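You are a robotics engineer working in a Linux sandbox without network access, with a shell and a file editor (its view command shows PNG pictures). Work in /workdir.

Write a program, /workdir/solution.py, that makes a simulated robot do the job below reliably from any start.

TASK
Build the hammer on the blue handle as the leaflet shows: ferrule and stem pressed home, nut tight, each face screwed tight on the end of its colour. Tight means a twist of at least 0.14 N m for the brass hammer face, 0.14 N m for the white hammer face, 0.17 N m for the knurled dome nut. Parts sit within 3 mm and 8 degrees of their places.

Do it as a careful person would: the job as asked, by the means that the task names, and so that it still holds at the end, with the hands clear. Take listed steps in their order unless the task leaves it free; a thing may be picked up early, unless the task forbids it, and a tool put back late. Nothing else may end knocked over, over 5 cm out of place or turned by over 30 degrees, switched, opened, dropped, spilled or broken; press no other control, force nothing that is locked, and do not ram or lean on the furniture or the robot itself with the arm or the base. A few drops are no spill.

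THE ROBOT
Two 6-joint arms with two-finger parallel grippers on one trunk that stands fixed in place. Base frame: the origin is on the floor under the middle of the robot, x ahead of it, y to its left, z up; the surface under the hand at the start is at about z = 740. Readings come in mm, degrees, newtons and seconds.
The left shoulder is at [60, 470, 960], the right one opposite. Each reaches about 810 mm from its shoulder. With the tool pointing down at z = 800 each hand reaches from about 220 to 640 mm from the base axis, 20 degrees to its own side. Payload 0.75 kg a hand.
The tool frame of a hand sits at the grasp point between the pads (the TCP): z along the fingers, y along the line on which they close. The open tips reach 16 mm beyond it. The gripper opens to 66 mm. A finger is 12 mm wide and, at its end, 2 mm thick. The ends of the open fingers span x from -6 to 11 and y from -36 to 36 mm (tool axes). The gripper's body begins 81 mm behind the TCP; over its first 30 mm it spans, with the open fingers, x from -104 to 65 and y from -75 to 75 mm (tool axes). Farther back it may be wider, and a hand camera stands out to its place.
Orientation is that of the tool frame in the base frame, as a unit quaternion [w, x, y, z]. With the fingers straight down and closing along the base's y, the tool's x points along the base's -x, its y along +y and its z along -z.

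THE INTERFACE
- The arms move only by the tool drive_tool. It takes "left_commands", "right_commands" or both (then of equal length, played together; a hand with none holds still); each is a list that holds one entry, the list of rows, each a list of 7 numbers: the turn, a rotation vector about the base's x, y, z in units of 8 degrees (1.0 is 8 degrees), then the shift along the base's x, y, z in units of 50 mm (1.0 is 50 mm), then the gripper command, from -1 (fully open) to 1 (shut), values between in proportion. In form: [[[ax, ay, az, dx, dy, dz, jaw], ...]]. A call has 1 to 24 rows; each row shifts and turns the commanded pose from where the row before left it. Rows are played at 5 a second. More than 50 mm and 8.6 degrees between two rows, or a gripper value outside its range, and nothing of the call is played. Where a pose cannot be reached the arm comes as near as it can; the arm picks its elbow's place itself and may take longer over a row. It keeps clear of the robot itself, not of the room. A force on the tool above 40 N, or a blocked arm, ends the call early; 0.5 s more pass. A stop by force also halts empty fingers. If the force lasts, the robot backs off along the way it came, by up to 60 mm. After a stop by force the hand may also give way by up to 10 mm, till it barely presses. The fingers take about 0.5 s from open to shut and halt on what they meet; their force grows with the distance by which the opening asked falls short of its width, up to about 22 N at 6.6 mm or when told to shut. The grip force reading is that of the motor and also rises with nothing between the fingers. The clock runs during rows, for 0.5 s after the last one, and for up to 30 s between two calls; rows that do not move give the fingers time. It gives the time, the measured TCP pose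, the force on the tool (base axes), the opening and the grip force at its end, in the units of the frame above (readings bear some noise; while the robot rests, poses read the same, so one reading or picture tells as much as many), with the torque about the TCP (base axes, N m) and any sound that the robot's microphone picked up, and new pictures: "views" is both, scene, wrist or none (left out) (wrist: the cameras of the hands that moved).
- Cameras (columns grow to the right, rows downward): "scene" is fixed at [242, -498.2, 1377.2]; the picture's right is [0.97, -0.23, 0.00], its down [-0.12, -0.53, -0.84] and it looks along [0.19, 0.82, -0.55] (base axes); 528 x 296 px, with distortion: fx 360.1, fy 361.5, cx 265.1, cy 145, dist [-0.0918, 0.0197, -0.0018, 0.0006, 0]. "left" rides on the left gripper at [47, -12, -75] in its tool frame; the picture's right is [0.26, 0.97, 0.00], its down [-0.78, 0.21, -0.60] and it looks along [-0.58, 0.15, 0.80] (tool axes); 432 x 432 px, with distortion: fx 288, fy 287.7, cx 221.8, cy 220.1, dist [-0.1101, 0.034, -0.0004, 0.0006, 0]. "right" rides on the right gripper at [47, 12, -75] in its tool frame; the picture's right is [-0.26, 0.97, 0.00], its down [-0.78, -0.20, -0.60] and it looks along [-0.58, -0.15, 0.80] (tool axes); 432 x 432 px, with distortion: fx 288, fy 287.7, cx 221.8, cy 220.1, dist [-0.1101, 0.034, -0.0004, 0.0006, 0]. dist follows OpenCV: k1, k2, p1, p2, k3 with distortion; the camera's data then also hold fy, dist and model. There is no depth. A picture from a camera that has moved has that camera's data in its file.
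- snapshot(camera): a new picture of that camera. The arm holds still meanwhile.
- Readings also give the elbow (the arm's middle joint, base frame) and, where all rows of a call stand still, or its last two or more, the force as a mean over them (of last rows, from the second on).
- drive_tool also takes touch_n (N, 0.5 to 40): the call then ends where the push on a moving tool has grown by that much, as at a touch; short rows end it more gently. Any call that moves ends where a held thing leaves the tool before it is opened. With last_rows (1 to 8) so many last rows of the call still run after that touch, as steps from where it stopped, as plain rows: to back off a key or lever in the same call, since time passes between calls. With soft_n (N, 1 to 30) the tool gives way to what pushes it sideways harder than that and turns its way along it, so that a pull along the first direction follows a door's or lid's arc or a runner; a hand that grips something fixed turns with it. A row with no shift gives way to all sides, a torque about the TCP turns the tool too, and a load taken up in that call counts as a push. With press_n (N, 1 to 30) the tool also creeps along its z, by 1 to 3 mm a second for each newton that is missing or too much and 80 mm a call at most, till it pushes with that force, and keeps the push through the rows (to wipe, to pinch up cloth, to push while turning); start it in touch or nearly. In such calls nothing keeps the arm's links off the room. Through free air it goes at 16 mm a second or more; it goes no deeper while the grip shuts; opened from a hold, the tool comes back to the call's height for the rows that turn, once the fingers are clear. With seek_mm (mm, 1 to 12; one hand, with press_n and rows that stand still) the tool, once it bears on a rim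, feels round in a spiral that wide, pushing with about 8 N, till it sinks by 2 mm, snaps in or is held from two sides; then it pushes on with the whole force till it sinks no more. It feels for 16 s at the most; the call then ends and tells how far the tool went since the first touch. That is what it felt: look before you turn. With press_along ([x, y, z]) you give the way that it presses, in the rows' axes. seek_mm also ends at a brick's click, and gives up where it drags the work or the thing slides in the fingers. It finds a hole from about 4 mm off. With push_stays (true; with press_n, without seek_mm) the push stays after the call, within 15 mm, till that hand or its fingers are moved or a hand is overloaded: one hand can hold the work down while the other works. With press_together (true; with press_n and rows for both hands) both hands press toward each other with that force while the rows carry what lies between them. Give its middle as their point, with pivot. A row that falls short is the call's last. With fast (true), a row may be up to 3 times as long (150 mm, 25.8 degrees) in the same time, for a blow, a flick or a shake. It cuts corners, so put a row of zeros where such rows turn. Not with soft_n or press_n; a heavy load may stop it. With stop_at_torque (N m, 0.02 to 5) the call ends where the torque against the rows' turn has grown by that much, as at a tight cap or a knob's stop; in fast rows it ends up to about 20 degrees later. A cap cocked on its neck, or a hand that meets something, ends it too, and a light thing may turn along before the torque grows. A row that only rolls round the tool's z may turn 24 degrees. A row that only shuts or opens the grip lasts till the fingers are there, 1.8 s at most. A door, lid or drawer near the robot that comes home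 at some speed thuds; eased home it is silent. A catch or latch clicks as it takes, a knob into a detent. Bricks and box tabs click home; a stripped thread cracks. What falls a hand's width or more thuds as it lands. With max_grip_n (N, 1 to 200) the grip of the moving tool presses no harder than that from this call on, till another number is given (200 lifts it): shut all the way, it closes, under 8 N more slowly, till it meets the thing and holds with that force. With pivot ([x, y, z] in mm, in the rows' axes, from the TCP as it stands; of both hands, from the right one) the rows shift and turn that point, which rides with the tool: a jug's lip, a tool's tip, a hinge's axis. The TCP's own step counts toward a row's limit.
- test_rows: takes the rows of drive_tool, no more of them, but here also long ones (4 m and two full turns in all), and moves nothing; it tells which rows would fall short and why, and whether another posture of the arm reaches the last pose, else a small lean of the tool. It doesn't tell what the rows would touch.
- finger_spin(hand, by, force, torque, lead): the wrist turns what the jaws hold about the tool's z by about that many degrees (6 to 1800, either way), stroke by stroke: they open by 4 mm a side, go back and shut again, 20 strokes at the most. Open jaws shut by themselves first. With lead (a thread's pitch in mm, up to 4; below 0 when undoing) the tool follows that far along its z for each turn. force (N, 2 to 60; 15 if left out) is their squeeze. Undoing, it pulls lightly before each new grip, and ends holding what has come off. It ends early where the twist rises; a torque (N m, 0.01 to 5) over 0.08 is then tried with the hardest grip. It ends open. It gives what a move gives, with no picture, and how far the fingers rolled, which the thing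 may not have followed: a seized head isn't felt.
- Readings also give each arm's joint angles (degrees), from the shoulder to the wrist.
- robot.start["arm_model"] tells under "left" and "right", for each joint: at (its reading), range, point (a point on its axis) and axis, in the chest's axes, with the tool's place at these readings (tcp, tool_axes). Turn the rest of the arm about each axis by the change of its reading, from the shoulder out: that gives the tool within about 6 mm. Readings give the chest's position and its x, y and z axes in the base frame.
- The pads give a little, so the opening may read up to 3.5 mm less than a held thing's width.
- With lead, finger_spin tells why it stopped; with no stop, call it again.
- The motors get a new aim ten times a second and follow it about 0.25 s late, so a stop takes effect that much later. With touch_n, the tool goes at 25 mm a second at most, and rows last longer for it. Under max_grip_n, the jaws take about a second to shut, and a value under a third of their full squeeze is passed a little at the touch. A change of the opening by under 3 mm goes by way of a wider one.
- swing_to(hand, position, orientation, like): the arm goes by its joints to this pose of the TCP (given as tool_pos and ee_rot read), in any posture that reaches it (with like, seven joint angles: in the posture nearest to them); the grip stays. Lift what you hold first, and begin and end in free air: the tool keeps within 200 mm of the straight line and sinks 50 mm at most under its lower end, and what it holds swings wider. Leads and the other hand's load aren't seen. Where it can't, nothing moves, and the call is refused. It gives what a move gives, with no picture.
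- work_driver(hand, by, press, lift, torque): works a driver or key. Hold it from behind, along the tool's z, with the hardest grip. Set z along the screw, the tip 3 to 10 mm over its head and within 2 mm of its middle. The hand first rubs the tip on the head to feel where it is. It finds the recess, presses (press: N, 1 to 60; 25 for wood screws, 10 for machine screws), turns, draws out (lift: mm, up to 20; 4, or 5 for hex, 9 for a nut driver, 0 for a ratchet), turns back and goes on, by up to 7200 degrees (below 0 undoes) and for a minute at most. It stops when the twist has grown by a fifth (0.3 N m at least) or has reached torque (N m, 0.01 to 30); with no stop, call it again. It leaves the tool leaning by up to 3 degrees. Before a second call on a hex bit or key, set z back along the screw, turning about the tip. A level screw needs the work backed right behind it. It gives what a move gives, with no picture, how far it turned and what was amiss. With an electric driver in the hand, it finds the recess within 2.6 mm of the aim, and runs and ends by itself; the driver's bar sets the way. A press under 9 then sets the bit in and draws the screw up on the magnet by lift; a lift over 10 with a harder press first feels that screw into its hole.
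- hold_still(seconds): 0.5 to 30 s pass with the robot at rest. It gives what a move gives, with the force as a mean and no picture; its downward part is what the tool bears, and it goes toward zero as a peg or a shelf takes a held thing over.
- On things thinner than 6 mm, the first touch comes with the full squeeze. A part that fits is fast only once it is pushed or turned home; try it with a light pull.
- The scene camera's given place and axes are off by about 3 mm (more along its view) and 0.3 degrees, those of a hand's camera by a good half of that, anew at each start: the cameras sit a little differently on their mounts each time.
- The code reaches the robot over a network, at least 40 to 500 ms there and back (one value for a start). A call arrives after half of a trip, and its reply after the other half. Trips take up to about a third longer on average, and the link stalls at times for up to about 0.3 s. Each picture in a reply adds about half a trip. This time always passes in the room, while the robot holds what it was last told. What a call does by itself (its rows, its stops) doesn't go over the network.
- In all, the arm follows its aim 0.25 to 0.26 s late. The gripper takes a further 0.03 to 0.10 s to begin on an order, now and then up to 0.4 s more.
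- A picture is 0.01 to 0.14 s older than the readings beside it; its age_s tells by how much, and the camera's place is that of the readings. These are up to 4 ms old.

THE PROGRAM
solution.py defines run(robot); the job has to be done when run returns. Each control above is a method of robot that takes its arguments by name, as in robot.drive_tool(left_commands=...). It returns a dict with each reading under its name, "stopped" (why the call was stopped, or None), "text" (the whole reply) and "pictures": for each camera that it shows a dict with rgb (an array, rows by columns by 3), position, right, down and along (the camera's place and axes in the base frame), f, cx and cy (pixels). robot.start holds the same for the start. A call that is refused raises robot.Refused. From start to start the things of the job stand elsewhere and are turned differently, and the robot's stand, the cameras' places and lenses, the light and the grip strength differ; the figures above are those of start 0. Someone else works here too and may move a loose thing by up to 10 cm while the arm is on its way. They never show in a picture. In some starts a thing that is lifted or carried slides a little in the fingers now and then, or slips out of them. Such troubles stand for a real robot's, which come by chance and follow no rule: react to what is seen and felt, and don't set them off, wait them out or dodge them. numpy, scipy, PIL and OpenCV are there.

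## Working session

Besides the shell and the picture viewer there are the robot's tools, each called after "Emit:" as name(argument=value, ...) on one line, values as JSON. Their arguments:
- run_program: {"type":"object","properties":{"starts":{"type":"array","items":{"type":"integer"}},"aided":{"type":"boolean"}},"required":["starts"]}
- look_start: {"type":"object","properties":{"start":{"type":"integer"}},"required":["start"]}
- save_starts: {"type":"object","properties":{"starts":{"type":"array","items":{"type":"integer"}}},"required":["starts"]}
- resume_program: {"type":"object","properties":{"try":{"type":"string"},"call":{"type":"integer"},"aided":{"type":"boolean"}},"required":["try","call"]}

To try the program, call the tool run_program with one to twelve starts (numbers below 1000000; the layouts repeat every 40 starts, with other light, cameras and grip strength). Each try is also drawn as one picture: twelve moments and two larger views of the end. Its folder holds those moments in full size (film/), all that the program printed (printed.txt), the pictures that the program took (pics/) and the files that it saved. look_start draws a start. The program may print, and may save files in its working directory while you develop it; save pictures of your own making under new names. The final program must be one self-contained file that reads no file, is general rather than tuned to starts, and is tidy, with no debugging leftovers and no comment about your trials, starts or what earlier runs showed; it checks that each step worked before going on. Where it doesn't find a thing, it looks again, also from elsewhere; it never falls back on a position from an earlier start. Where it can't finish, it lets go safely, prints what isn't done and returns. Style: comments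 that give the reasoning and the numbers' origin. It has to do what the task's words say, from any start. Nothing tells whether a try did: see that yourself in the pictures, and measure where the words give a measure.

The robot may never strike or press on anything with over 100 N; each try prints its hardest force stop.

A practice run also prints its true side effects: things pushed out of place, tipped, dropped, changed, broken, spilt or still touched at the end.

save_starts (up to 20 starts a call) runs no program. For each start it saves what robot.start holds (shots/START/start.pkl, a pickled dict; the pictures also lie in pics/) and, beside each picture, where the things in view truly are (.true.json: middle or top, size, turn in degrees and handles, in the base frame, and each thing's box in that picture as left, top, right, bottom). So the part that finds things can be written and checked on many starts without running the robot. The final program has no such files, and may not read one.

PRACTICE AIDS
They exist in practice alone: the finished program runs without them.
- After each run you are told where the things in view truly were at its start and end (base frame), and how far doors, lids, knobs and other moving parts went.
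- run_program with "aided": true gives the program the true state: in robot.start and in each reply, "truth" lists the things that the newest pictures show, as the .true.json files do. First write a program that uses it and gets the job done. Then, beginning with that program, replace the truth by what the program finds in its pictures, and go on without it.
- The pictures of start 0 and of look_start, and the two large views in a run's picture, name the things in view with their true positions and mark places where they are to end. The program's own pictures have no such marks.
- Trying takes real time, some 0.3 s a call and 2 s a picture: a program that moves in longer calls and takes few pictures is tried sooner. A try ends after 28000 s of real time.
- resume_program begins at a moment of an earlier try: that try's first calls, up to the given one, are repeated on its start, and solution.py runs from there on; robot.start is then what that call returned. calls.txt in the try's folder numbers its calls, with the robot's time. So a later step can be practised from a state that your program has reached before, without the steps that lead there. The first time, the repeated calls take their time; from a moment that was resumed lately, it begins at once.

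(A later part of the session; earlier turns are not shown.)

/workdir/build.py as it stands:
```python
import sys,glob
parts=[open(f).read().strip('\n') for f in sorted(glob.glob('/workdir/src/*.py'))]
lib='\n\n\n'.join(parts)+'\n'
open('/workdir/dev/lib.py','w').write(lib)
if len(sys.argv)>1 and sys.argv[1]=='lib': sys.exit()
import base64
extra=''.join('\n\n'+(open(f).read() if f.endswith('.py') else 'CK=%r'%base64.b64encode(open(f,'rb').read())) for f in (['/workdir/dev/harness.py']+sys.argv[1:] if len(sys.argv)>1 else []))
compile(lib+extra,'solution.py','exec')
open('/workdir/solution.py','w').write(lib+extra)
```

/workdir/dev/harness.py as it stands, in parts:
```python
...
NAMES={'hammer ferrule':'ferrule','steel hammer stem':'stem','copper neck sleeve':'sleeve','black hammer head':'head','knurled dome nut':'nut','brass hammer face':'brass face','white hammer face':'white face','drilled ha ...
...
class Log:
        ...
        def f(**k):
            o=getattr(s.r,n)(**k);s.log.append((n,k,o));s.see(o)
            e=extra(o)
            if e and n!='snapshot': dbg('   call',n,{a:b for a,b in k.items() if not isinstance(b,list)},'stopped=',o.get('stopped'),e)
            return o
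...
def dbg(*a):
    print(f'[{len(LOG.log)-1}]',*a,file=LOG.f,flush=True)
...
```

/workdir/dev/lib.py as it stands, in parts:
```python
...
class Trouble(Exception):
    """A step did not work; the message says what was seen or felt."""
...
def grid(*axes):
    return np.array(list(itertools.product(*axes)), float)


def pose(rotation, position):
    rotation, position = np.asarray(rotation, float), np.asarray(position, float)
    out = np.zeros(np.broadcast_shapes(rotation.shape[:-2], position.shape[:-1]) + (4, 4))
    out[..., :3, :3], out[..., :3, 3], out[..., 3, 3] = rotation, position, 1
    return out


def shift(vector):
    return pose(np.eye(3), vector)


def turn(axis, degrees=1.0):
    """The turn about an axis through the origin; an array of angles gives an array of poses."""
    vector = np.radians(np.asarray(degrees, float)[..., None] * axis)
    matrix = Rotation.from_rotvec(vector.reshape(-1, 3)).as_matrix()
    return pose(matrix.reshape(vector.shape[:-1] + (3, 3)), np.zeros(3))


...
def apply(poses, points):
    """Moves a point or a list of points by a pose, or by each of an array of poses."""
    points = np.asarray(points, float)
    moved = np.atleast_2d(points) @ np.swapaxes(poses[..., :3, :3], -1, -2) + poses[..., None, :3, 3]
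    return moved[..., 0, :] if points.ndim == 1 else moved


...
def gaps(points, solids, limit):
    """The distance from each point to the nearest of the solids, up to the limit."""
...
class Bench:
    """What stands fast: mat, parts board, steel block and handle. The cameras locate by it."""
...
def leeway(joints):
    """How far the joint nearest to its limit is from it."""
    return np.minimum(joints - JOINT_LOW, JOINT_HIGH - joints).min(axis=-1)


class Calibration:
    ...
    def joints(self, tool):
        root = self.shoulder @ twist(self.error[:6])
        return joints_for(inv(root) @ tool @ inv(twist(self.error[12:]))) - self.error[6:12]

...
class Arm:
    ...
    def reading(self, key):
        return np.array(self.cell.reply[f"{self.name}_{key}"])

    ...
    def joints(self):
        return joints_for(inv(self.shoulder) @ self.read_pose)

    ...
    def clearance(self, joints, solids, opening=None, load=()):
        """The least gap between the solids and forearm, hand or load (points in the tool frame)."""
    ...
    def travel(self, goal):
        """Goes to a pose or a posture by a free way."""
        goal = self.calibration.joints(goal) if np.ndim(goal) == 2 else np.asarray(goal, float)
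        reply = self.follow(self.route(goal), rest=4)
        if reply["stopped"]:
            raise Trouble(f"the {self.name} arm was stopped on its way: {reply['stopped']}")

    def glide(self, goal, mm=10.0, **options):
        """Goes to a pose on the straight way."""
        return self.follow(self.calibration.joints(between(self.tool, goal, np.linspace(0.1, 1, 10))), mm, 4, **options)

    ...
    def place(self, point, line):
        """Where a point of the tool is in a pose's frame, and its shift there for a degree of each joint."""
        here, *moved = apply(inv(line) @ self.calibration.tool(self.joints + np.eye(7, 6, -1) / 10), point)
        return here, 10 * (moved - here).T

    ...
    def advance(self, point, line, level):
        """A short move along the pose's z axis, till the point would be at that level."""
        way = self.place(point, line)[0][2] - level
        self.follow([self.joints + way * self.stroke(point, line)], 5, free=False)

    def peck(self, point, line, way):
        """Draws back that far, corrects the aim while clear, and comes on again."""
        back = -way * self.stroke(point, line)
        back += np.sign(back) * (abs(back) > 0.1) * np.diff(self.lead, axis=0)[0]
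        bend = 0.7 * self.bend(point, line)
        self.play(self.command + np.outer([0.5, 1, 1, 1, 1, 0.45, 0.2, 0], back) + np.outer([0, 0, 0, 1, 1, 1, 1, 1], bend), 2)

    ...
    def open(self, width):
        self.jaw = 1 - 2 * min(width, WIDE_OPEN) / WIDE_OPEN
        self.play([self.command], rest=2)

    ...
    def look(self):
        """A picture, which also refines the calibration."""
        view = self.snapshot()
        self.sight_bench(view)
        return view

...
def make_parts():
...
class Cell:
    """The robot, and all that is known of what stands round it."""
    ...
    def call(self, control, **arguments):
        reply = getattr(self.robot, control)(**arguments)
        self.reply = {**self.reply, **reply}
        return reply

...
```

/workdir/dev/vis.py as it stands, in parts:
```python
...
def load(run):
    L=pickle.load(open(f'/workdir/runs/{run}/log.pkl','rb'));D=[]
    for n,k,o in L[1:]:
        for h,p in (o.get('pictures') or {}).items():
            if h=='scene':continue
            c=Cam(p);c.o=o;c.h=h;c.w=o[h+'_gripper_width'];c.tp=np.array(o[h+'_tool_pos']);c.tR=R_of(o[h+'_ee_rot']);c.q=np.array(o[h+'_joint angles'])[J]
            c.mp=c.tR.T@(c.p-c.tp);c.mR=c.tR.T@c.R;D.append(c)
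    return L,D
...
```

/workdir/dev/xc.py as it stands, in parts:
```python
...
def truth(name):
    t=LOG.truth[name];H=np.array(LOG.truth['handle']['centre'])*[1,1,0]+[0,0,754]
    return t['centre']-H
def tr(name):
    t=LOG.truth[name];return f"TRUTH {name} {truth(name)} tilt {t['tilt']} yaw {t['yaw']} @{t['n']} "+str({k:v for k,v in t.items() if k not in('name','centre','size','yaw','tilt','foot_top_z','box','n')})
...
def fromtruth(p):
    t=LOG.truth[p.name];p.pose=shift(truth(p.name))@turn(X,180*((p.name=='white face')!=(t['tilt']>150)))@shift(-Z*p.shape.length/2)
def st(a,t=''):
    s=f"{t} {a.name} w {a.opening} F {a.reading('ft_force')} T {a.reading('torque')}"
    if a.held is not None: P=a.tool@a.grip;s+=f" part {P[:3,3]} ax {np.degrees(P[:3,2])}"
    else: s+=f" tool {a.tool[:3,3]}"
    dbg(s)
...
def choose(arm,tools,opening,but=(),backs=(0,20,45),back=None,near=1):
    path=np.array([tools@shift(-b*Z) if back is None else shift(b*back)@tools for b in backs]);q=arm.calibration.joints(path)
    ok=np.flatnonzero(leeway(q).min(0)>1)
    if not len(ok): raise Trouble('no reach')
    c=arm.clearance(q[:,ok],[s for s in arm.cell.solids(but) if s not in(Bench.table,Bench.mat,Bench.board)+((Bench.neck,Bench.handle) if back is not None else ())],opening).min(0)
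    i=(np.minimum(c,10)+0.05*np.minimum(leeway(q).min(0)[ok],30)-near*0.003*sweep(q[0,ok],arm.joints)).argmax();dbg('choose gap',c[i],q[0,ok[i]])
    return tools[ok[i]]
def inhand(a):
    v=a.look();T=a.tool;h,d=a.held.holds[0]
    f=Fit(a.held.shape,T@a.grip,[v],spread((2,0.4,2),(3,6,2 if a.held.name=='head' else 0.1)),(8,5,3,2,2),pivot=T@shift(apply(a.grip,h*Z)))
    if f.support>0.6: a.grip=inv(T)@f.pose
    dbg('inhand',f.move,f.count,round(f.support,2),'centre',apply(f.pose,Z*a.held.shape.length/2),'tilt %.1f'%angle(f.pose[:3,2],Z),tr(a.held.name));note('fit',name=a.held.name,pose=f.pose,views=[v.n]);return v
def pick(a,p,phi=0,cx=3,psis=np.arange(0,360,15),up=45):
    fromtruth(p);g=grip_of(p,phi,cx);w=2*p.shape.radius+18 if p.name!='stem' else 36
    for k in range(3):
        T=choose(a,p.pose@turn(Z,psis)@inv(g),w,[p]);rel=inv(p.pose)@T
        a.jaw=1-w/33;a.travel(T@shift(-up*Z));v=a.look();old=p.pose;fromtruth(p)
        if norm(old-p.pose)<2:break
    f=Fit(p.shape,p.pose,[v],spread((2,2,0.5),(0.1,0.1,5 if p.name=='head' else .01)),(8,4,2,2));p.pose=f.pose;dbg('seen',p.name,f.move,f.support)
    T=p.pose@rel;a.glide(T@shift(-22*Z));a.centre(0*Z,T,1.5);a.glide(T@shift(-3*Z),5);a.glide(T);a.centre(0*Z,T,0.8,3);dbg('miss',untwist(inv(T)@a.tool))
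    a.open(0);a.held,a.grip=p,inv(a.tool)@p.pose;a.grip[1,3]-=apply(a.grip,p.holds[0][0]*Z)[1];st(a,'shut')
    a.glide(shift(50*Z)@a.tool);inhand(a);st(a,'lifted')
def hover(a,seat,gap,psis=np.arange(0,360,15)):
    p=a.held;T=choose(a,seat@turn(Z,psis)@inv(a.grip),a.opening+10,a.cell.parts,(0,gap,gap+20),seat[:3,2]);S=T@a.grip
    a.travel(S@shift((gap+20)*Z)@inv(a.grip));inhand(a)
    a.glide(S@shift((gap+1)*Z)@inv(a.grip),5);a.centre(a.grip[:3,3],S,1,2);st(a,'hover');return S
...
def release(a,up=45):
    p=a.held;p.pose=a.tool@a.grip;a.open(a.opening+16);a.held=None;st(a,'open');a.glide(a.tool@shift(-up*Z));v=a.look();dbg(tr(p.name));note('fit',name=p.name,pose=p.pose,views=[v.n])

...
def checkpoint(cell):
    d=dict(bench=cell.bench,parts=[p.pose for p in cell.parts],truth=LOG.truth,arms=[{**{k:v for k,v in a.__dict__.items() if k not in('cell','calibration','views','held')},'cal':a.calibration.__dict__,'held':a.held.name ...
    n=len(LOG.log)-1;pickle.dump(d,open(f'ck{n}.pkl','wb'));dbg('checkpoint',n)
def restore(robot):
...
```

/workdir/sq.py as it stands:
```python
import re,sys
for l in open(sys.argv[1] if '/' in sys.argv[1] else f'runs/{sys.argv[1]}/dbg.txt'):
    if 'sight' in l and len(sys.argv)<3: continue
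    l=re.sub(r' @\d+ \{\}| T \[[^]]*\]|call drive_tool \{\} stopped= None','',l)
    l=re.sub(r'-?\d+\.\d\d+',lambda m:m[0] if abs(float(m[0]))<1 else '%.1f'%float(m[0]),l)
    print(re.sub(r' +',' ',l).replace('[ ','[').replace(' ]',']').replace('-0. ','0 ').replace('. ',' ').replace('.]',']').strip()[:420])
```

View /workdir/v/a.png

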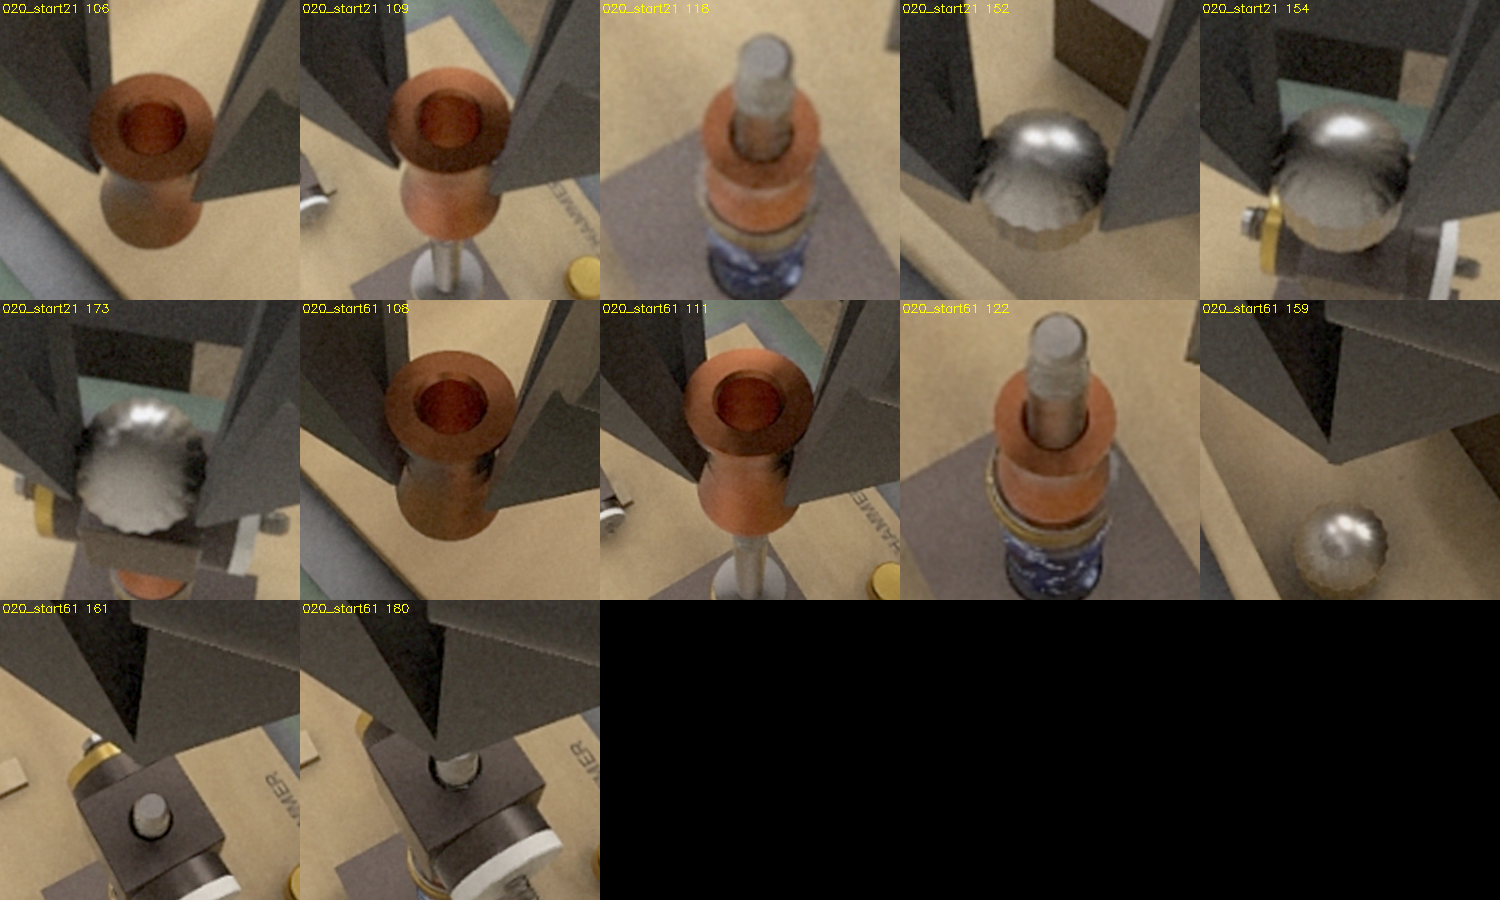

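```bash
cd /workdir && python3 - <<'E'
import re
s=open('dev/xc.py').read()
s=s.replace("""    v=a.look();T=a.tool;h,d=a.held.holds[0]
""","""    v=a.look();T=a.tool;h,d=a.held.holds[0]
    if LOG.truth[a.held.name]['n']==v.n:
        e=apply(inv(T),truth(a.held.name))-apply(a.grip,Z*a.held.shape.length/2)
        if norm(e)>2.5: a.grip=shift(e*(1,0,1))@a.grip
""")
s=s.replace("if f.support>0.6: a.grip","if f.support>0.5: a.grip")
s=s.replace("""    return tools[ok[i]]
def inhand""","""    if c[i]<0: raise Trouble('no room')
    return tools[ok[i]]
def inhand""")
s+='''
def putdown(a,places):
    p=a.held;o=a.other
    solids=a.cell.solids()
    for xy in places:
        P=shift([*xy,0])
        if gaps(np.array([[*xy,12.]]),[s for s in solids if s not in(Bench.board,Bench.mat,Bench.table)],60)[0]<36: continue
        try: T=choose(a,P@turn(Z,np.arange(0,360,15))@inv(a.grip),a.opening+16,[p]);choose(o,P@turn(Z,np.arange(0,360,15))@inv(a.grip),a.opening+16,[p])
        except Trouble: continue
        break
    dbg('put at',xy);S=T@a.grip;a.travel(shift(40*Z)@T);a.glide(shift(5*Z)@T);a.advance(a.grip[:3,3],S,-4);st(a,'down');release(a)
def spin(a,by,**k):
    r=a.cell.call('finger_spin',hand=a.name,by=by,**k);a.command=a.joints+a.lead.mean(0);a.jaw=1-a.opening/33;st(a,'spun');dbg(a.joints);a.look();dbg(tr(a.held.name));dbg(tr('head'),tr('handle'))
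'''
open('dev/xc.py','w').write(s)
E
cat > dev/x5.py <<'E'
def main(robot):
    cell=restore(robot);L,R=cell.arms;fe,stem,sl,head,nut,br,wh=cell.parts
    L.travel(cell.PARK['left'])
    for p in (nut,br,wh): fromtruth(p);dbg(tr(p.name))
    pick(R,nut,cx=0.5)
    putdown(R,sorted(grid(range(-110,0,10),range(-140,-40,10)).tolist(),key=lambda p:norm(np.array(p)-(-80,-80))))
    R.travel(cell.PARK['right'])
    pick(L,nut,cx=0.5);S=hover(L,shift(216.7*Z),16);checkpoint(cell)
    pt=L.grip[:3,3];W=shift(227.6*Z);L.advance(pt,W,-6);rng=np.random.default_rng(0)
    for k in range(12):
        dbg('peck',L.place(pt,W)[0],L.reading('ft_force')[2]);L.peck(pt,W@shift([*rng.normal(0,1.3*(k<9),2),0]),10)
    dbg('peck',L.place(pt,W)[0],L.reading('ft_force')[2])
    inhand(L);checkpoint(cell)
    spin(L,180,force=15,lead=1.25)
    spin(L,720,force=15,lead=1.25)
    checkpoint(cell)
    spin(L,1800,force=15,lead=1.25,torque=0.25)
E
python3 build.py runs/020_start21/ck140.pkl dev/xc.py dev/x5.py
```

```text
(no output)
```

Emit:
resume_program(try="020_start21", call=140, aided=true)

```text
start 21: the program ran to its end; ended at 298 s after 1 calls; force stops 0; side effects: none; picture: runs/021_start21/film.png
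truly, at the start (base frame, mm): copper neck sleeve middle [299.0, 323.0, 771.0], turned 120.0 degrees; black hammer head middle [427.0, -30.0, 775.0], turned 107.0 degrees; hammer ferrule middle [363.0, 14.0, 760.0], turned 17.0 degrees; steel hammer stem middle [379.0, 248.0, 806.0], turned -43.0 degrees; knurled dome nut middle [469.0, 90.0, 763.0], turned -26.0 degrees; brass hammer face middle [289.0, 122.0, 763.0], turned -101.0 degrees; white hammer face middle [396.0, 196.0, 763.0], turned 157.0 degrees; drilled hammer handle middle [385.0, 105.0, 833.0], turned -90.0 degrees; steel holding block middle [385.0, 105.0, 772.0], turned -90.0 degrees; hammer parts board middle [375.0, 105.0, 761.0], turned -90.0 degrees; orange tin lid middle [300.0, -198.0, 747.0], turned -90.0 degrees; orange tin lid middle [390.0, -198.0, 747.0], turned -90.0 degrees; small wax tin middle [300.0, -285.0, 758.0], turned -90.0 degrees; hammer leaflet middle [636.0, 88.0, 875.0], turned -93.0 degrees; small wax tin middle [390.0, -285.0, 758.0], turned -90.0 degrees; yellow duster middle [342.0, 537.0, 761.0], its own corners [[388.0, 429.0, 741.0], [382.0, 508.0, 741.0], [291.0, 626.0, 743.0], [341.0, 446.0, 750.0]], 19% lying open
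truly, at the end (base frame, mm): copper neck sleeve middle [385.0, 105.0, 928.0], turned 45.0 degrees; black hammer head middle [385.0, 105.0, 958.0], turned 107.0 degrees; hammer ferrule middle [385.0, 105.0, 901.0], turned 34.0 degrees; steel hammer stem middle [385.0, 105.0, 929.0], turned -90.0 degrees; knurled dome nut middle [469.0, 90.0, 763.0], turned -26.0 degrees; brass hammer face middle [289.0, 122.0, 763.0], turned -101.0 degrees; white hammer face middle [396.0, 196.0, 763.0], turned 157.0 degrees; polish bottle middle [390.0, -365.0, 783.0], turned -90.0 degrees; brown polish stand middle [490.0, -306.0, 755.0], turned -90.0 degrees; polish bottle middle [300.0, -365.0, 783.0], turned -90.0 degrees; small wax tin middle [390.0, -285.0, 758.0], turned -90.0 degrees; pink cloth middle [586.0, 484.0, 764.0], its own corners [[591.0, 591.0, 741.0], [580.0, 498.0, 741.0], [523.0, 446.0, 782.0], [569.0, 551.0, 751.0]], 23% lying open; drilled hammer handle middle [385.0, 105.0, 833.0], turned -89.0 degrees; small wax tin middle [300.0, -285.0, 758.0], turned -90.0 degrees; yellow duster middle [342.0, 537.0, 761.0], its own corners [[388.0, 429.0, 741.0], [382.0, 508.0, 741.0], [291.0, 626.0, 743.0], [341.0, 446.0, 750.0]], 19% lying open; orange tin lid middle [390.0, -198.0, 747.0], turned -90.0 degrees
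<run_path>.Trouble: no reach
calls 2 real 2 cpu 1
```

```bash
cd /workdir && python3 sq.py 021_start21 | tail -22 | cut -c1-220; cat > t.py <<'E'
from dev.ld import *
import pickle
d=pickle.load(open('runs/020_start21/ck140.pkl','rb'))
for a in d['arms']: print(a['name'],a['cal']['shoulder'][:3,3],a['cal']['error'])
E
python3 t.py
```

```text
[1] TRUTH nut [84 -15 9] tilt 0 yaw -26.0
[1] TRUTH brass face [-96 17 9] tilt 0 yaw -101.0
[1] TRUTH white face [11 91 9] tilt 0 yaw 157.0
[1] Traceback (most recent call last):
File "solution.py", line 1020, in run
try: globals().get('main',_run)(LOG)
~~~~~~~~~~~~~~~~~~~~~~~~~~^^^^^
File "solution.py", line 1157, in main
pick(R,nut,cx=0.5)
~~~~^^^^^^^^^^^^^^
File "solution.py", line 1093, in pick
T=choose(a,p.pose@turn(Z,psis)@inv(g),w,[p]);rel=inv(p.pose)@T
File "solution.py", line 1077, in choose
if not len(ok): raise Trouble('no reach')
^^^^^^^^^^^^^^^^^^^^^^^^^
<run_path>.Trouble: no reach

left [-323.64  359.82  201.18] [ 0.82  1.43  4.41  0.56  0.56 -0.42 -0.1  -0.4  -0.23  3.31  1.21 -1.79  0.08  0.2  -1.22  0.16  0.   -0.01]
right [-330.03 -580.15  205.93] [ 3.28  4.02 -1.53  0.08  0.1   0.6   0.15 -0.19 -0.24 -0.5  -0.23  2.37 -0.17  0.5  -1.3  -0.1   0.16  0.01]
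```

```bash
cd /workdir && python3 - <<'E'
s=open('dev/x5.py').read()
s=s.replace("""    pick(R,nut,cx=0.5)
    putdown(R,sorted(grid(range(-110,0,10),range(-140,-40,10)).tolist(),key=lambda p:norm(np.array(p)-(-80,-80))))
    R.travel(cell.PARK['right'])
""","""    for phi in (15,-15,25,-25,35,-35,45,-45):
        try: pick(L,nut,phi);break
        except Trouble as e: dbg(phi,e)
    putdown(L,sorted(grid(range(-110,0,10),range(40,180,10)).tolist(),key=lambda p:norm(np.array(p)-(-60,120))))
""")
open('dev/x5.py','w').write(s)
s=open('dev/xc.py').read()
s=s.replace(";choose(o,P@turn(Z,np.arange(0,360,15))@inv(a.grip),a.opening+16,[p])","")
open('dev/xc.py','w').write(s)
E
python3 build.py runs/020_start21/ck140.pkl dev/xc.py dev/x5.py
```

```text
(no output)
```

Emit:
resume_program(try="020_start21", call=140, aided=true)

```text
start 21: the program ran to its end; ended at 307 s after 4 calls; force stops 0; side effects: none; picture: runs/022_start21/film.png
truly, at the start (base frame, mm): copper neck sleeve middle [299.0, 323.0, 771.0], turned 120.0 degrees; black hammer head middle [427.0, -30.0, 775.0], turned 107.0 degrees; hammer ferrule middle [363.0, 14.0, 760.0], turned 17.0 degrees; steel hammer stem middle [379.0, 248.0, 806.0], turned -43.0 degrees; knurled dome nut middle [469.0, 90.0, 763.0], turned -26.0 degrees; brass hammer face middle [289.0, 122.0, 763.0], turned -101.0 degrees; white hammer face middle [396.0, 196.0, 763.0], turned 157.0 degrees; drilled hammer handle middle [385.0, 105.0, 833.0], turned -90.0 degrees; steel holding block middle [385.0, 105.0, 772.0], turned -90.0 degrees; hammer parts board middle [375.0, 105.0, 761.0], turned -90.0 degrees; orange tin lid middle [300.0, -198.0, 747.0], turned -90.0 degrees; orange tin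 lid middle [390.0, -198.0, 747.0], turned -90.0 degrees; small wax tin middle [300.0, -285.0, 758.0], turned -90.0 degrees; hammer leaflet middle [636.0, 88.0, 875.0], turned -93.0 degrees; small wax tin middle [390.0, -285.0, 758.0], turned -90.0 degrees; yellow duster middle [342.0, 537.0, 761.0], its own corners [[388.0, 429.0, 741.0], [382.0, 508.0, 741.0], [291.0, 626.0, 743.0], [341.0, 446.0, 750.0]], 19% lying open
truly, at the end (base frame, mm): copper neck sleeve middle [385.0, 105.0, 928.0], turned 45.0 degrees; black hammer head middle [385.0, 105.0, 958.0], turned 107.0 degrees; hammer ferrule middle [385.0, 105.0, 901.0], turned 34.0 degrees; steel hammer stem middle [385.0, 105.0, 929.0], turned -90.0 degrees; knurled dome nut middle [469.0, 90.0, 763.0], turned -26.0 degrees; brass hammer face middle [289.0, 122.0, 763.0], turned -101.0 degrees; white hammer face middle [396.0, 196.0, 763.0], turned 157.0 degrees; hammer parts board middle [375.0, 105.0, 761.0], turned -90.0 degrees; steel holding block middle [385.0, 105.0, 772.0], turned -90.0 degrees; drilled hammer handle middle [385.0, 105.0, 833.0], turned -89.0 degrees; yellow duster middle [342.0, 537.0, 761.0], its own corners [[388.0, 429.0, 741.0], [382.0, 508.0, 741.0], [291.0, 626.0, 743.0], [341.0, 446.0, 750.0]], 19% lying open; polish bottle middle [390.0, -365.0, 783.0], turned -90.0 degrees; hammer leaflet middle [636.0, 88.0, 875.0], turned -93.0 degrees; brown polish stand middle [490.0, -306.0, 755.0], turned -90.0 degrees; polish bottle middle [300.0, -365.0, 783.0], turned -90.0 degrees; small wax tin middle [390.0, -285.0, 758.0], turned -90.0 degrees
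AttributeError: 'NoneType' object has no attribute 'pose' and no __dict__ for setting new attributes
calls 5 real 9 cpu 0
```

```bash
cd /workdir && ls runs | tail -3 && python3 sq.py 022_start21 | cut -c1-220 | head -40; cat dev/x5.py
```

```text
020_start61
021_start21
022_start21
[1] TRUTH nut [84 -15 9] tilt 0 yaw -26.0
[1] TRUTH brass face [-96 17 9] tilt 0 yaw -101.0
[1] TRUTH white face [11 91 9] tilt 0 yaw 157.0
[1] choose gap -2.7 [-36.6 52.3 63.6 -20.0 61.8 91.7]
[1] 15 no room
[1] choose gap -5.2 [-36.0 52.7 63.3 -20.0 62.3 -87.7]
[1] -15 no room
[1] choose gap -2.6 [-33.5 48.7 73.7 -33.3 51.7 89.7]
[1] 25 no room
[1] choose gap -3.7 [-32.9 48.9 73.8 -33.4 52.0 -89.5]
[1] -25 no room
[1] choose gap -4.2 [-30.1 49.1 76.9 -47.4 51.2 102.9]
[1] 35 no room
[1] choose gap -4.3 [-31.0 45.0 86.5 -52.9 38.8 -83.4]
[1] -35 no room
[1] choose gap -6.2 [-28.7 45.7 90.0 -71.7 40.2 115.0]
[1] 45 no room
[1] choose gap -14.1 [-31.2 42.3 98.9 -88.2 27.9 -60.6]
[1] -45 no room
[1] choose gap 19.6 [-30.4 24.9 117.1 -31.3 45.5 126.7]
[1] put at [-60.0, 120.0]
[4] down left w 43.8 F [1.1 1 3.8] tool [-58.9 121.2 26.4]
[4] Traceback (most recent call last):
File "solution.py", line 1020, in run
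try: globals().get('main',_run)(LOG)
~~~~~~~~~~~~~~~~~~~~~~~~~~^^^^^
File "solution.py", line 1160, in main
putdown(L,sorted(grid(range(-110,0,10),range(40,180,10)).tolist(),key=lambda p:norm(np.array(p)-(-60,120))))
~~~~~~~^^^^^^^^^^^^^^^^^^^^^^^^^^^^^^^^^^^^^^^^^^^^^^^^^^^^^^^^^^^^^^^^^^^^^^^^^^^^^^^^^^^^^^^^^^^^^^^^^^^^^
File "solution.py", line 1148, in putdown
dbg('put at',xy);S=T@a.grip;a.travel(shift(40*Z)@T);a.glide(shift(5*Z)@T);a.advance(a.grip[:3,3],S,-4);st(a,'down');release(a)
~~~~~~~^^^
File "solution.py", line 1109, in release
p=a.held;p.pose=a.tool@a.grip;a.open(a.opening+16);a.held=None;st(a,'open');a.glide(a.tool@shift(-up*Z));v=a.look();dbg(tr(p.name));note('fit',name=p.name,pose=p.pose,views=[v.n])
^^^^^^
AttributeError: 'NoneType' object has no attribute 'pose' and no __dict__ for setting new attributes

def main(robot):
    cell=restore(robot);L,R=cell.arms;fe,stem,sl,head,nut,br,wh=cell.parts
    L.travel(cell.PARK['left'])
    for p in (nut,br,wh): fromtruth(p);dbg(tr(p.name))
    for phi in (15,-15,25,-25,35,-35,45,-45):
        try: pick(L,nut,phi);break
        except Trouble as e: dbg(phi,e)
    putdown(L,sorted(grid(range(-110,0,10),range(40,180,10)).tolist(),key=lambda p:norm(np.array(p)-(-60,120))))
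    pick(L,nut,cx=0.5);S=hover(L,shift(216.7*Z),16);checkpoint(cell)
    pt=L.grip[:3,3];W=shift(227.6*Z);L.advance(pt,W,-6);rng=np.random.default_rng(0)
    for k in range(12):
        dbg('peck',L.place(pt,W)[0],L.reading('ft_force')[2]);L.peck(pt,W@shift([*rng.normal(0,1.3*(k<9),2),0]),10)
    dbg('peck',L.place(pt,W)[0],L.reading('ft_force')[2])
    inhand(L);checkpoint(cell)
    spin(L,180,force=15,lead=1.25)
    spin(L,720,force=15,lead=1.25)
    checkpoint(cell)
    spin(L,1800,force=15,lead=1.25,torque=0.25)
```

```bash
cd /workdir && cat > dev/fake.py <<'E'
from dev.ld import *
import json,types
def fake(start):
    r=types.SimpleNamespace(start=pickle.load(open(f'/workdir/shots/{start}/start.pkl','rb')))
    c=Cell(r);c.parts=make_parts();return c
def grip_of(part,phi,cx=3,k=0):
    h,d=part.holds[k];return shift([cx,0,d])@turn(Y,180+np.asarray(phi))@shift(-h*Z)
SEATS=[141.5,123.6,156.7,190.7,216.7]
E
cat > t.py <<'E'
from dev.fake import *
c=fake(21);L,R=c.arms
for p,z in zip(c.parts[:4],SEATS): p.pose=shift(z*Z)
nut=c.parts[4];nut.pose=shift([84,-15,0])
names=['deck','table','mat','board','lip','block','handle','neck','holder','leaflet','wall','bottles','cloths']+['asm']*7
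sol=c.solids([nut])
for a in (L,R):
  for phi in (0,15,25,35,-25,-35,50,-50):
    T=nut.pose@turn(Z,np.arange(0,360,15))@inv(grip_of(nut,phi));q=a.calibration.joints(T);ok=leeway(q)>1
    if not ok.any(): continue
    g=np.array([a.clearance(q[ok],[s],36) for s in sol[4:]]);m=g.min(0);i=m.argmax()
    print(a.name,phi,ok.sum(),round(m[i],1),[(n,round(x,1)) for n,x in zip(names[4:],g[:,i]) if x<12])
E
python3 t.py
```

```text
left 0 22 -14.3 [('lip', np.float64(-3.1)), ('block', np.float64(3.4)), ('handle', np.float64(4.3)), ('neck', np.float64(8.1)), ('asm', np.float64(5.3)), ('asm', np.float64(-3.1)), ('asm', np.float64(2.3)), ('asm', np.float64(-14.3)), ('asm', np.float64(-5.3))]
left 15 19 -2.7 [('lip', np.float64(-2.7)), ('block', np.float64(7.6)), ('handle', np.float64(3.1)), ('leaflet', np.float64(7.9)), ('asm', np.float64(11.6)), ('asm', np.float64(1.0)), ('asm', np.float64(6.9))]
left 25 15 -3.2 [('lip', np.float64(-3.2)), ('block', np.float64(7.7)), ('handle', np.float64(0.5)), ('leaflet', np.float64(4.1))]
left 35 11 -4.2 [('lip', np.float64(-3.3)), ('block', np.float64(8.4)), ('leaflet', np.float64(-4.2))]
left -25 14 -3.9 [('lip', np.float64(-3.9)), ('block', np.float64(8.5)), ('handle', np.float64(5.2)), ('leaflet', np.float64(1.7))]
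left -35 11 -3.9 [('lip', np.float64(-3.9)), ('block', np.float64(-2.0)), ('handle', np.float64(-1.1)), ('holder', np.float64(-2.4)), ('leaflet', np.float64(9.0))]
left 50 11 -6.4 [('lip', np.float64(-6.4)), ('block', np.float64(-2.7)), ('leaflet', np.float64(0.5))]
left -50 11 -13.0 [('lip', np.float64(-3.9)), ('block', np.float64(-2.4)), ('holder', np.float64(-13.0)), ('leaflet', np.float64(-1.7))]
right 35 2 -12.5 [('lip', np.float64(0.8)), ('block', np.float64(-6.4)), ('handle', np.float64(-12.5)), ('neck', np.float64(6.4)), ('asm', np.float64(6.9)), ('asm', np.float64(5.3))]
right -35 1 -14.5 [('lip', np.float64(3.0)), ('block', np.float64(-10.4)), ('handle', np.float64(-14.5)), ('neck', np.float64(9.8)), ('asm', np.float64(10.3)), ('asm', np.float64(-6.8))]
right 50 2 -5.9 [('lip', np.float64(-2.5)), ('block', np.float64(-5.9))]
right -50 2 -6.0 [('lip', np.float64(-5.3)), ('block', np.float64(-6.0))]
```

```bash
cd /workdir && cat >> dev/fake.py <<'E'
def truths(start):
    out={}
    for f in sorted(glob.glob(f'/workdir/shots/{start}/pics/*.true.json')):
        d=json.load(open(f))
        for t in (d if isinstance(d,list) else d.get('things',d.get('truth'))):
            if t['name'] in NAMES: out[NAMES[t['name']]]=t
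    H=np.array(out['handle']['centre'])*[1,1,0]+[0,0,754]
    for t in out.values(): t['c']=t['centre']-H
    return out
E
cat > t.py <<'E'
from dev.fake import *
for s in range(40):
    t=truths(s)
    print(s,t['handle']['centre'][:2],' '.join(f"{n[:2]}({t[n]['c'][0]:.0f},{t[n]['c'][1]:.0f}{',z%.0f'%t[n]['c'][2] if n=='stem' else ''}{',t%d'%t[n]['tilt'] if t[n]['tilt']>2 else ''})" for n in('ferrule','stem','sleeve','nut','brass face','white face') if n in t))
E
python3 t.py
```

```text
0 [485.0, 155.0] fe(-117,101) st(-85,261,z38) sl(91,141) nu(-28,98) br(-115,172) wh(-30,-167)
1 [485.0, 55.0] fe(54,238,t39) st(-107,-22,z52) sl(-52,78) nu(-5,-243) br(-84,-198) wh(-122,-84)
2 [385.0, 55.0] fe(84,18) st(-143,-74,z40) sl(81,207) nu(79,-198) br(-5,-158) wh(-116,40)
3 [435.0, 55.0] fe(-116,216) st(-69,226,z52) sl(-168,-103,t96) nu(64,-210) br(-95,-49) wh(70,0)
4 [385.0, 55.0] fe(-21,187) st(76,244,z40) sl(-23,-154) nu(78,7) br(66,-204) wh(-111,62)
5 [435.0, 55.0] fe(-122,-139) st(91,-13,z52) sl(-19,97) nu(-84,-229) br(-87,-63) wh(-27,-106)
6 [435.0, 155.0] fe(-109,48) st(-132,147,z52) sl(-42,201) nu(3,-276) br(-107,-81) wh(-25,-142)
7 [385.0, 55.0] fe(4,133) st(-90,-97,z52) sl(52,260,t96) nu(-93,-200) br(83,-19) wh(-1,-244)
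8 [435.0, 105.0] fe(-91,261,t5) st(-117,9,z52) sl(88,133) nu(-105,-48) br(90,84) wh(25,-279,t37)
9 [435.0, 55.0] fe(-115,190) st(84,21,z52) sl(44,112) nu(-94,-54) br(-159,-273,t180) wh(-28,87)
10 [435.0, 155.0] fe(-122,90) st(73,27,z52) sl(89,128) nu(-43,-175) br(-21,-126) wh(-50,-257,t99)
11 [385.0, 55.0] fe(85,-5) st(-143,197,z40) sl(-3,212) nu(-97,68) br(43,119) wh(-131,-8)
12 [435.0, 55.0] fe(-126,189) st(96,46,z52) sl(-8,224) nu(-102,-252,t10) br(-41,157) wh(-72,14)
13 [435.0, 105.0] fe(-81,-3) st(-24,195,z52) sl(64,119) nu(-118,-72) br(8,108) wh(-87,-164)
14 [485.0, 55.0] fe(-4,252,t8) st(-15,141,z52) sl(-95,207) nu(-87,-40) br(-125,31) wh(-108,-184)
15 [485.0, 55.0] fe(-32,194) st(3,83,z52) sl(-129,-186) nu(-78,117) br(20,-267,t90) wh(27,-208)
16 [485.0, 55.0] fe(-120,168) st(87,81,z52) sl(-96,-35) nu(-72,-257,t176) br(-113,85) wh(79,-264,t180)
17 [485.0, 55.0] fe(55,118) st(-133,147,z52) sl(-31,222) nu(-87,-44) br(-55,-248) wh(-67,-94)
18 [435.0, 55.0] fe(-73,251,t8) st(166,8,z23,t54) sl(82,-189) nu(-125,3) br(-49,-83) wh(-90,-210)
19 [435.0, 105.0] fe(-97,219) st(70,217,z52) sl(6,259,t96) nu(-40,-281) br(-13,82) wh(13,-244)
20 [485.0, 55.0] fe(-44,279) st(-114,132,z52) sl(-170,3,t95) nu(-53,-268) br(-20,-131) wh(-98,60)
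21 [385.0, 105.0] fe(-22,-91) st(-6,143,z52) sl(-86,218) nu(84,-15) br(-96,17) wh(11,91)
22 [435.0, 105.0] fe(-1,270) st(73,85,z52) sl(55,247) nu(-81,-55) br(-176,-98,t180) wh(-22,-184)
23 [485.0, 55.0] fe(-6,84) st(92,97,z52) sl(-128,142) nu(74,-196) br(-32,-142) wh(-115,37)
24 [385.0, 55.0] fe(90,-50) st(3,177,z52) sl(-165,207,t96) nu(-85,34) br(55,119) wh(-127,-43)
25 [485.0, 55.0] fe(-2,265,t180) st(-84,-12,z52) sl(-44,-217) nu(-172,69,t180) br(-103,-125) wh(-131,-74)
26 [485.0, 55.0] fe(-41,178) st(60,203,z52) sl(-131,99) nu(-86,76) br(90,-49) wh(-5,98)
27 [485.0, 55.0] fe(-101,157) st(-54,152,z52) sl(-43,229) nu(-29,-173) br(-37,-256,t173) wh(-123,-262,t90)
28 [485.0, 105.0] fe(-170,49,t180) st(-34,278,z38) sl(-13,123) nu(-148,-197,t35) br(22,-198) wh(-76,-279)
29 [435.0, 105.0] fe(-19,251,t8) st(60,107,z52) sl(126,-119) nu(-61,-179) br(-17,-285,t39) wh(-120,48)
30 [435.0, 55.0] fe(88,133) st(-58,279,z38) sl(-109,247) nu(-38,-254,t8) br(-113,-136) wh(-127,-249)
31 [485.0, 55.0] fe(-114,-124) st(-19,-109,z52) sl(-171,-67,t95) nu(-72,43) br(0,117) wh(-88,-57)
32 [435.0, 105.0] fe(-82,-55) st(89,-149,z52) sl(-134,139) nu(92,-65) br(0,-272) wh(-118,-132)
33 [485.0, 55.0] fe(-73,64) st(-6,113,z52) sl(56,114) nu(80,66) br(-119,-194) wh(-3,-279,t39)
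34 [435.0, 55.0] fe(78,-7) st(86,171,z52) sl(86,107) nu(46,-244) br(-24,111) wh(-117,-279,t90)
35 [485.0, 55.0] fe(-110,60) st(-115,4,z52) sl(-126,-97) nu(-123,-43) br(70,85) wh(-115,-192)
36 [435.0, 105.0] fe(-3,127) st(10,224,z52) sl(-91,-146) nu(-148,-59,t34) br(78,-262,t5) wh(-4,-294)
37 [435.0, 105.0] fe(-128,-99) st(43,214,z52) sl(-28,-223) nu(-88,52) br(-44,146) wh(-123,-48)
38 [385.0, 55.0] fe(-82,39) st(80,60,z52) sl(9,245) nu(42,-264) br(-5,-167) wh(-86,-270)
39 [485.0, 105.0] fe(-6,131) st(-100,28,z52) sl(-22,192) nu(-61,-85) br(-129,-280,t34) wh(-127,-157)
```

```bash
cd /workdir && python3 - <<'E'
s=open('dev/x5.py').read()
s=s.replace("""    for phi in (15,-15,25,-25,35,-35,45,-45):
        try: pick(L,nut,phi);break
        except Trouble as e: dbg(phi,e)
""","""    pick(L,nut,20,psis=np.arange(0,360,5),extra=8)
""")
open('dev/x5.py','w').write(s)
s=open('dev/xc.py').read()
s=s.replace("up=45):\n    fromtruth(p);g=grip_of(p,phi,cx);w=2*p.shape.radius+18","up=45,extra=18):\n    fromtruth(p);g=grip_of(p,phi,cx);w=2*p.shape.radius+extra").replace("if c[i]<0: raise","if c[i]<-1.5: raise")
open('dev/xc.py','w').write(s)
E
python3 build.py runs/020_start21/ck140.pkl dev/xc.py dev/x5.py
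```

```text
(no output)
```

Emit:
resume_program(try="020_start21", call=140, aided=true)

```text
start 21: the program ran to its end; ended at 329 s after 18 calls; force stops 0; side effects: none; picture: runs/023_start21/film.png
truly, at the start (base frame, mm): copper neck sleeve middle [299.0, 323.0, 771.0], turned 120.0 degrees; black hammer head middle [427.0, -30.0, 775.0], turned 107.0 degrees; hammer ferrule middle [363.0, 14.0, 760.0], turned 17.0 degrees; steel hammer stem middle [379.0, 248.0, 806.0], turned -43.0 degrees; knurled dome nut middle [469.0, 90.0, 763.0], turned -26.0 degrees; brass hammer face middle [289.0, 122.0, 763.0], turned -101.0 degrees; white hammer face middle [396.0, 196.0, 763.0], turned 157.0 degrees; drilled hammer handle middle [385.0, 105.0, 833.0], turned -90.0 degrees; steel holding block middle [385.0, 105.0, 772.0], turned -90.0 degrees; hammer parts board middle [375.0, 105.0, 761.0], turned -90.0 degrees; orange tin lid middle [300.0, -198.0, 747.0], turned -90.0 degrees; orange tin lid middle [390.0, -198.0, 747.0], turned -90.0 degrees; small wax tin middle [300.0, -285.0, 758.0], turned -90.0 degrees; hammer leaflet middle [636.0, 88.0, 875.0], turned -93.0 degrees; small wax tin middle [390.0, -285.0, 758.0], turned -90.0 degrees; yellow duster middle [342.0, 537.0, 761.0], its own corners [[388.0, 429.0, 741.0], [382.0, 508.0, 741.0], [291.0, 626.0, 743.0], [341.0, 446.0, 750.0]], 19% lying open
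truly, at the end (base frame, mm): copper neck sleeve middle [385.0, 105.0, 928.0], turned 45.0 degrees; black hammer head middle [385.0, 105.0, 958.0], turned 97.0 degrees; steel hammer stem middle [385.0, 105.0, 929.0], turned -90.0 degrees; knurled dome nut middle [468.0, 90.0, 763.0], turned -26.0 degrees; brass hammer face middle [289.0, 122.0, 763.0], turned -101.0 degrees; white hammer face middle [396.0, 196.0, 763.0], turned 157.0 degrees; drilled hammer handle middle [385.0, 105.0, 833.0], turned -89.0 degrees; steel holding block middle [385.0, 105.0, 772.0], turned -90.0 degrees; hammer parts board middle [375.0, 105.0, 761.0], turned -90.0 degrees; yellow duster middle [342.0, 537.0, 761.0], its own corners [[388.0, 429.0, 741.0], [382.0, 508.0, 741.0], [291.0, 626.0, 743.0], [341.0, 446.0, 750.0]], 19% lying open; hammer leaflet middle [636.0, 88.0, 875.0], turned -93.0 degrees; polish bottle middle [390.0, -365.0, 783.0], turned -90.0 degrees; brown polish stand middle [490.0, -306.0, 755.0], turned -90.0 degrees; polish bottle middle [300.0, -365.0, 783.0], turned -90.0 degrees; small wax tin middle [390.0, -285.0, 758.0], turned -90.0 degrees; pink cloth middle [586.0, 484.0, 764.0], its own corners [[591.0, 591.0, 741.0], [580.0, 498.0, 741.0], [523.0, 446.0, 782.0], [569.0, 551.0, 751.0]], 23% lying open
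<run_path>.Trouble: no room
calls 19 real 39 cpu 1
```

```bash
cd /workdir && python3 sq.py 023_start21 | cut -c1-220 | head -40
```

```text
[1] TRUTH nut [84 -15 9] tilt 0 yaw -26.0
[1] TRUTH brass face [-96 17 9] tilt 0 yaw -101.0
[1] TRUTH white face [11 91 9] tilt 0 yaw 157.0
[1] choose gap -0.5516073880661025 [-34.7 53.7 61.9 -25.4 64.6 100.5]
[3] seen nut [0.21 -0.05 0.51 -0.03 0 -0] 0.7284402212244494
[9] miss [-1.8 7.4 -22.6 -1.2 0.79 1.2]
[10] shut left w 0.0 F [3 0.4 19.3] part [83.7 -14.7 0.51] ax [0 0.03 57.3]
[12] inhand [0.79 0.74 -1.7 9.2 5.3 -0.05] 85 0.49 centre [82.0 -12.8 10.4] tilt 11.4 TRUTH nut [83 -15 9] tilt 0 yaw -26.0
[12] lifted left w 0.0 F [0.2 0.8 -5] part [80.5 -13.0 0.08] ax [0.52 -1.1 57.3]
[12] choose gap 19.5 [-32.4 21.0 110.0 -21.0 59.7 135.1]
[12] put at [-60.0, 120.0]
[15] down left w 0.0 F [0.3 -1.1 2.2] part [-59.8 121.9 -6.8] ax [0.27 -0.22 57.3]
[16] open left w 16.0 F [-2 1.7 3.1] tool [-54.8 124.7 71.9]
[18] TRUTH nut [83 -15 9] tilt 0 yaw -26.0
[18] choose gap -19.2 [-41.9 53.4 60.1 -3.4 65.3 139.0]
[18] Traceback (most recent call last):
File "solution.py", line 1020, in run
try: globals().get('main',_run)(LOG)
~~~~~~~~~~~~~~~~~~~~~~~~~~^^^^^
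File "solution.py", line 1159, in main
pick(L,nut,cx=0.5);S=hover(L,shift(216.7*Z),16);checkpoint(cell)
~~~~^^^^^^^^^^^^^^
File "solution.py", line 1093, in pick
T=choose(a,p.pose@turn(Z,psis)@inv(g),w,[p]);rel=inv(p.pose)@T
File "solution.py", line 1080, in choose
if c[i]<-1.5: raise Trouble('no room')
^^^^^^^^^^^^^^^^^^^^^^^^
<run_path>.Trouble: no room
```

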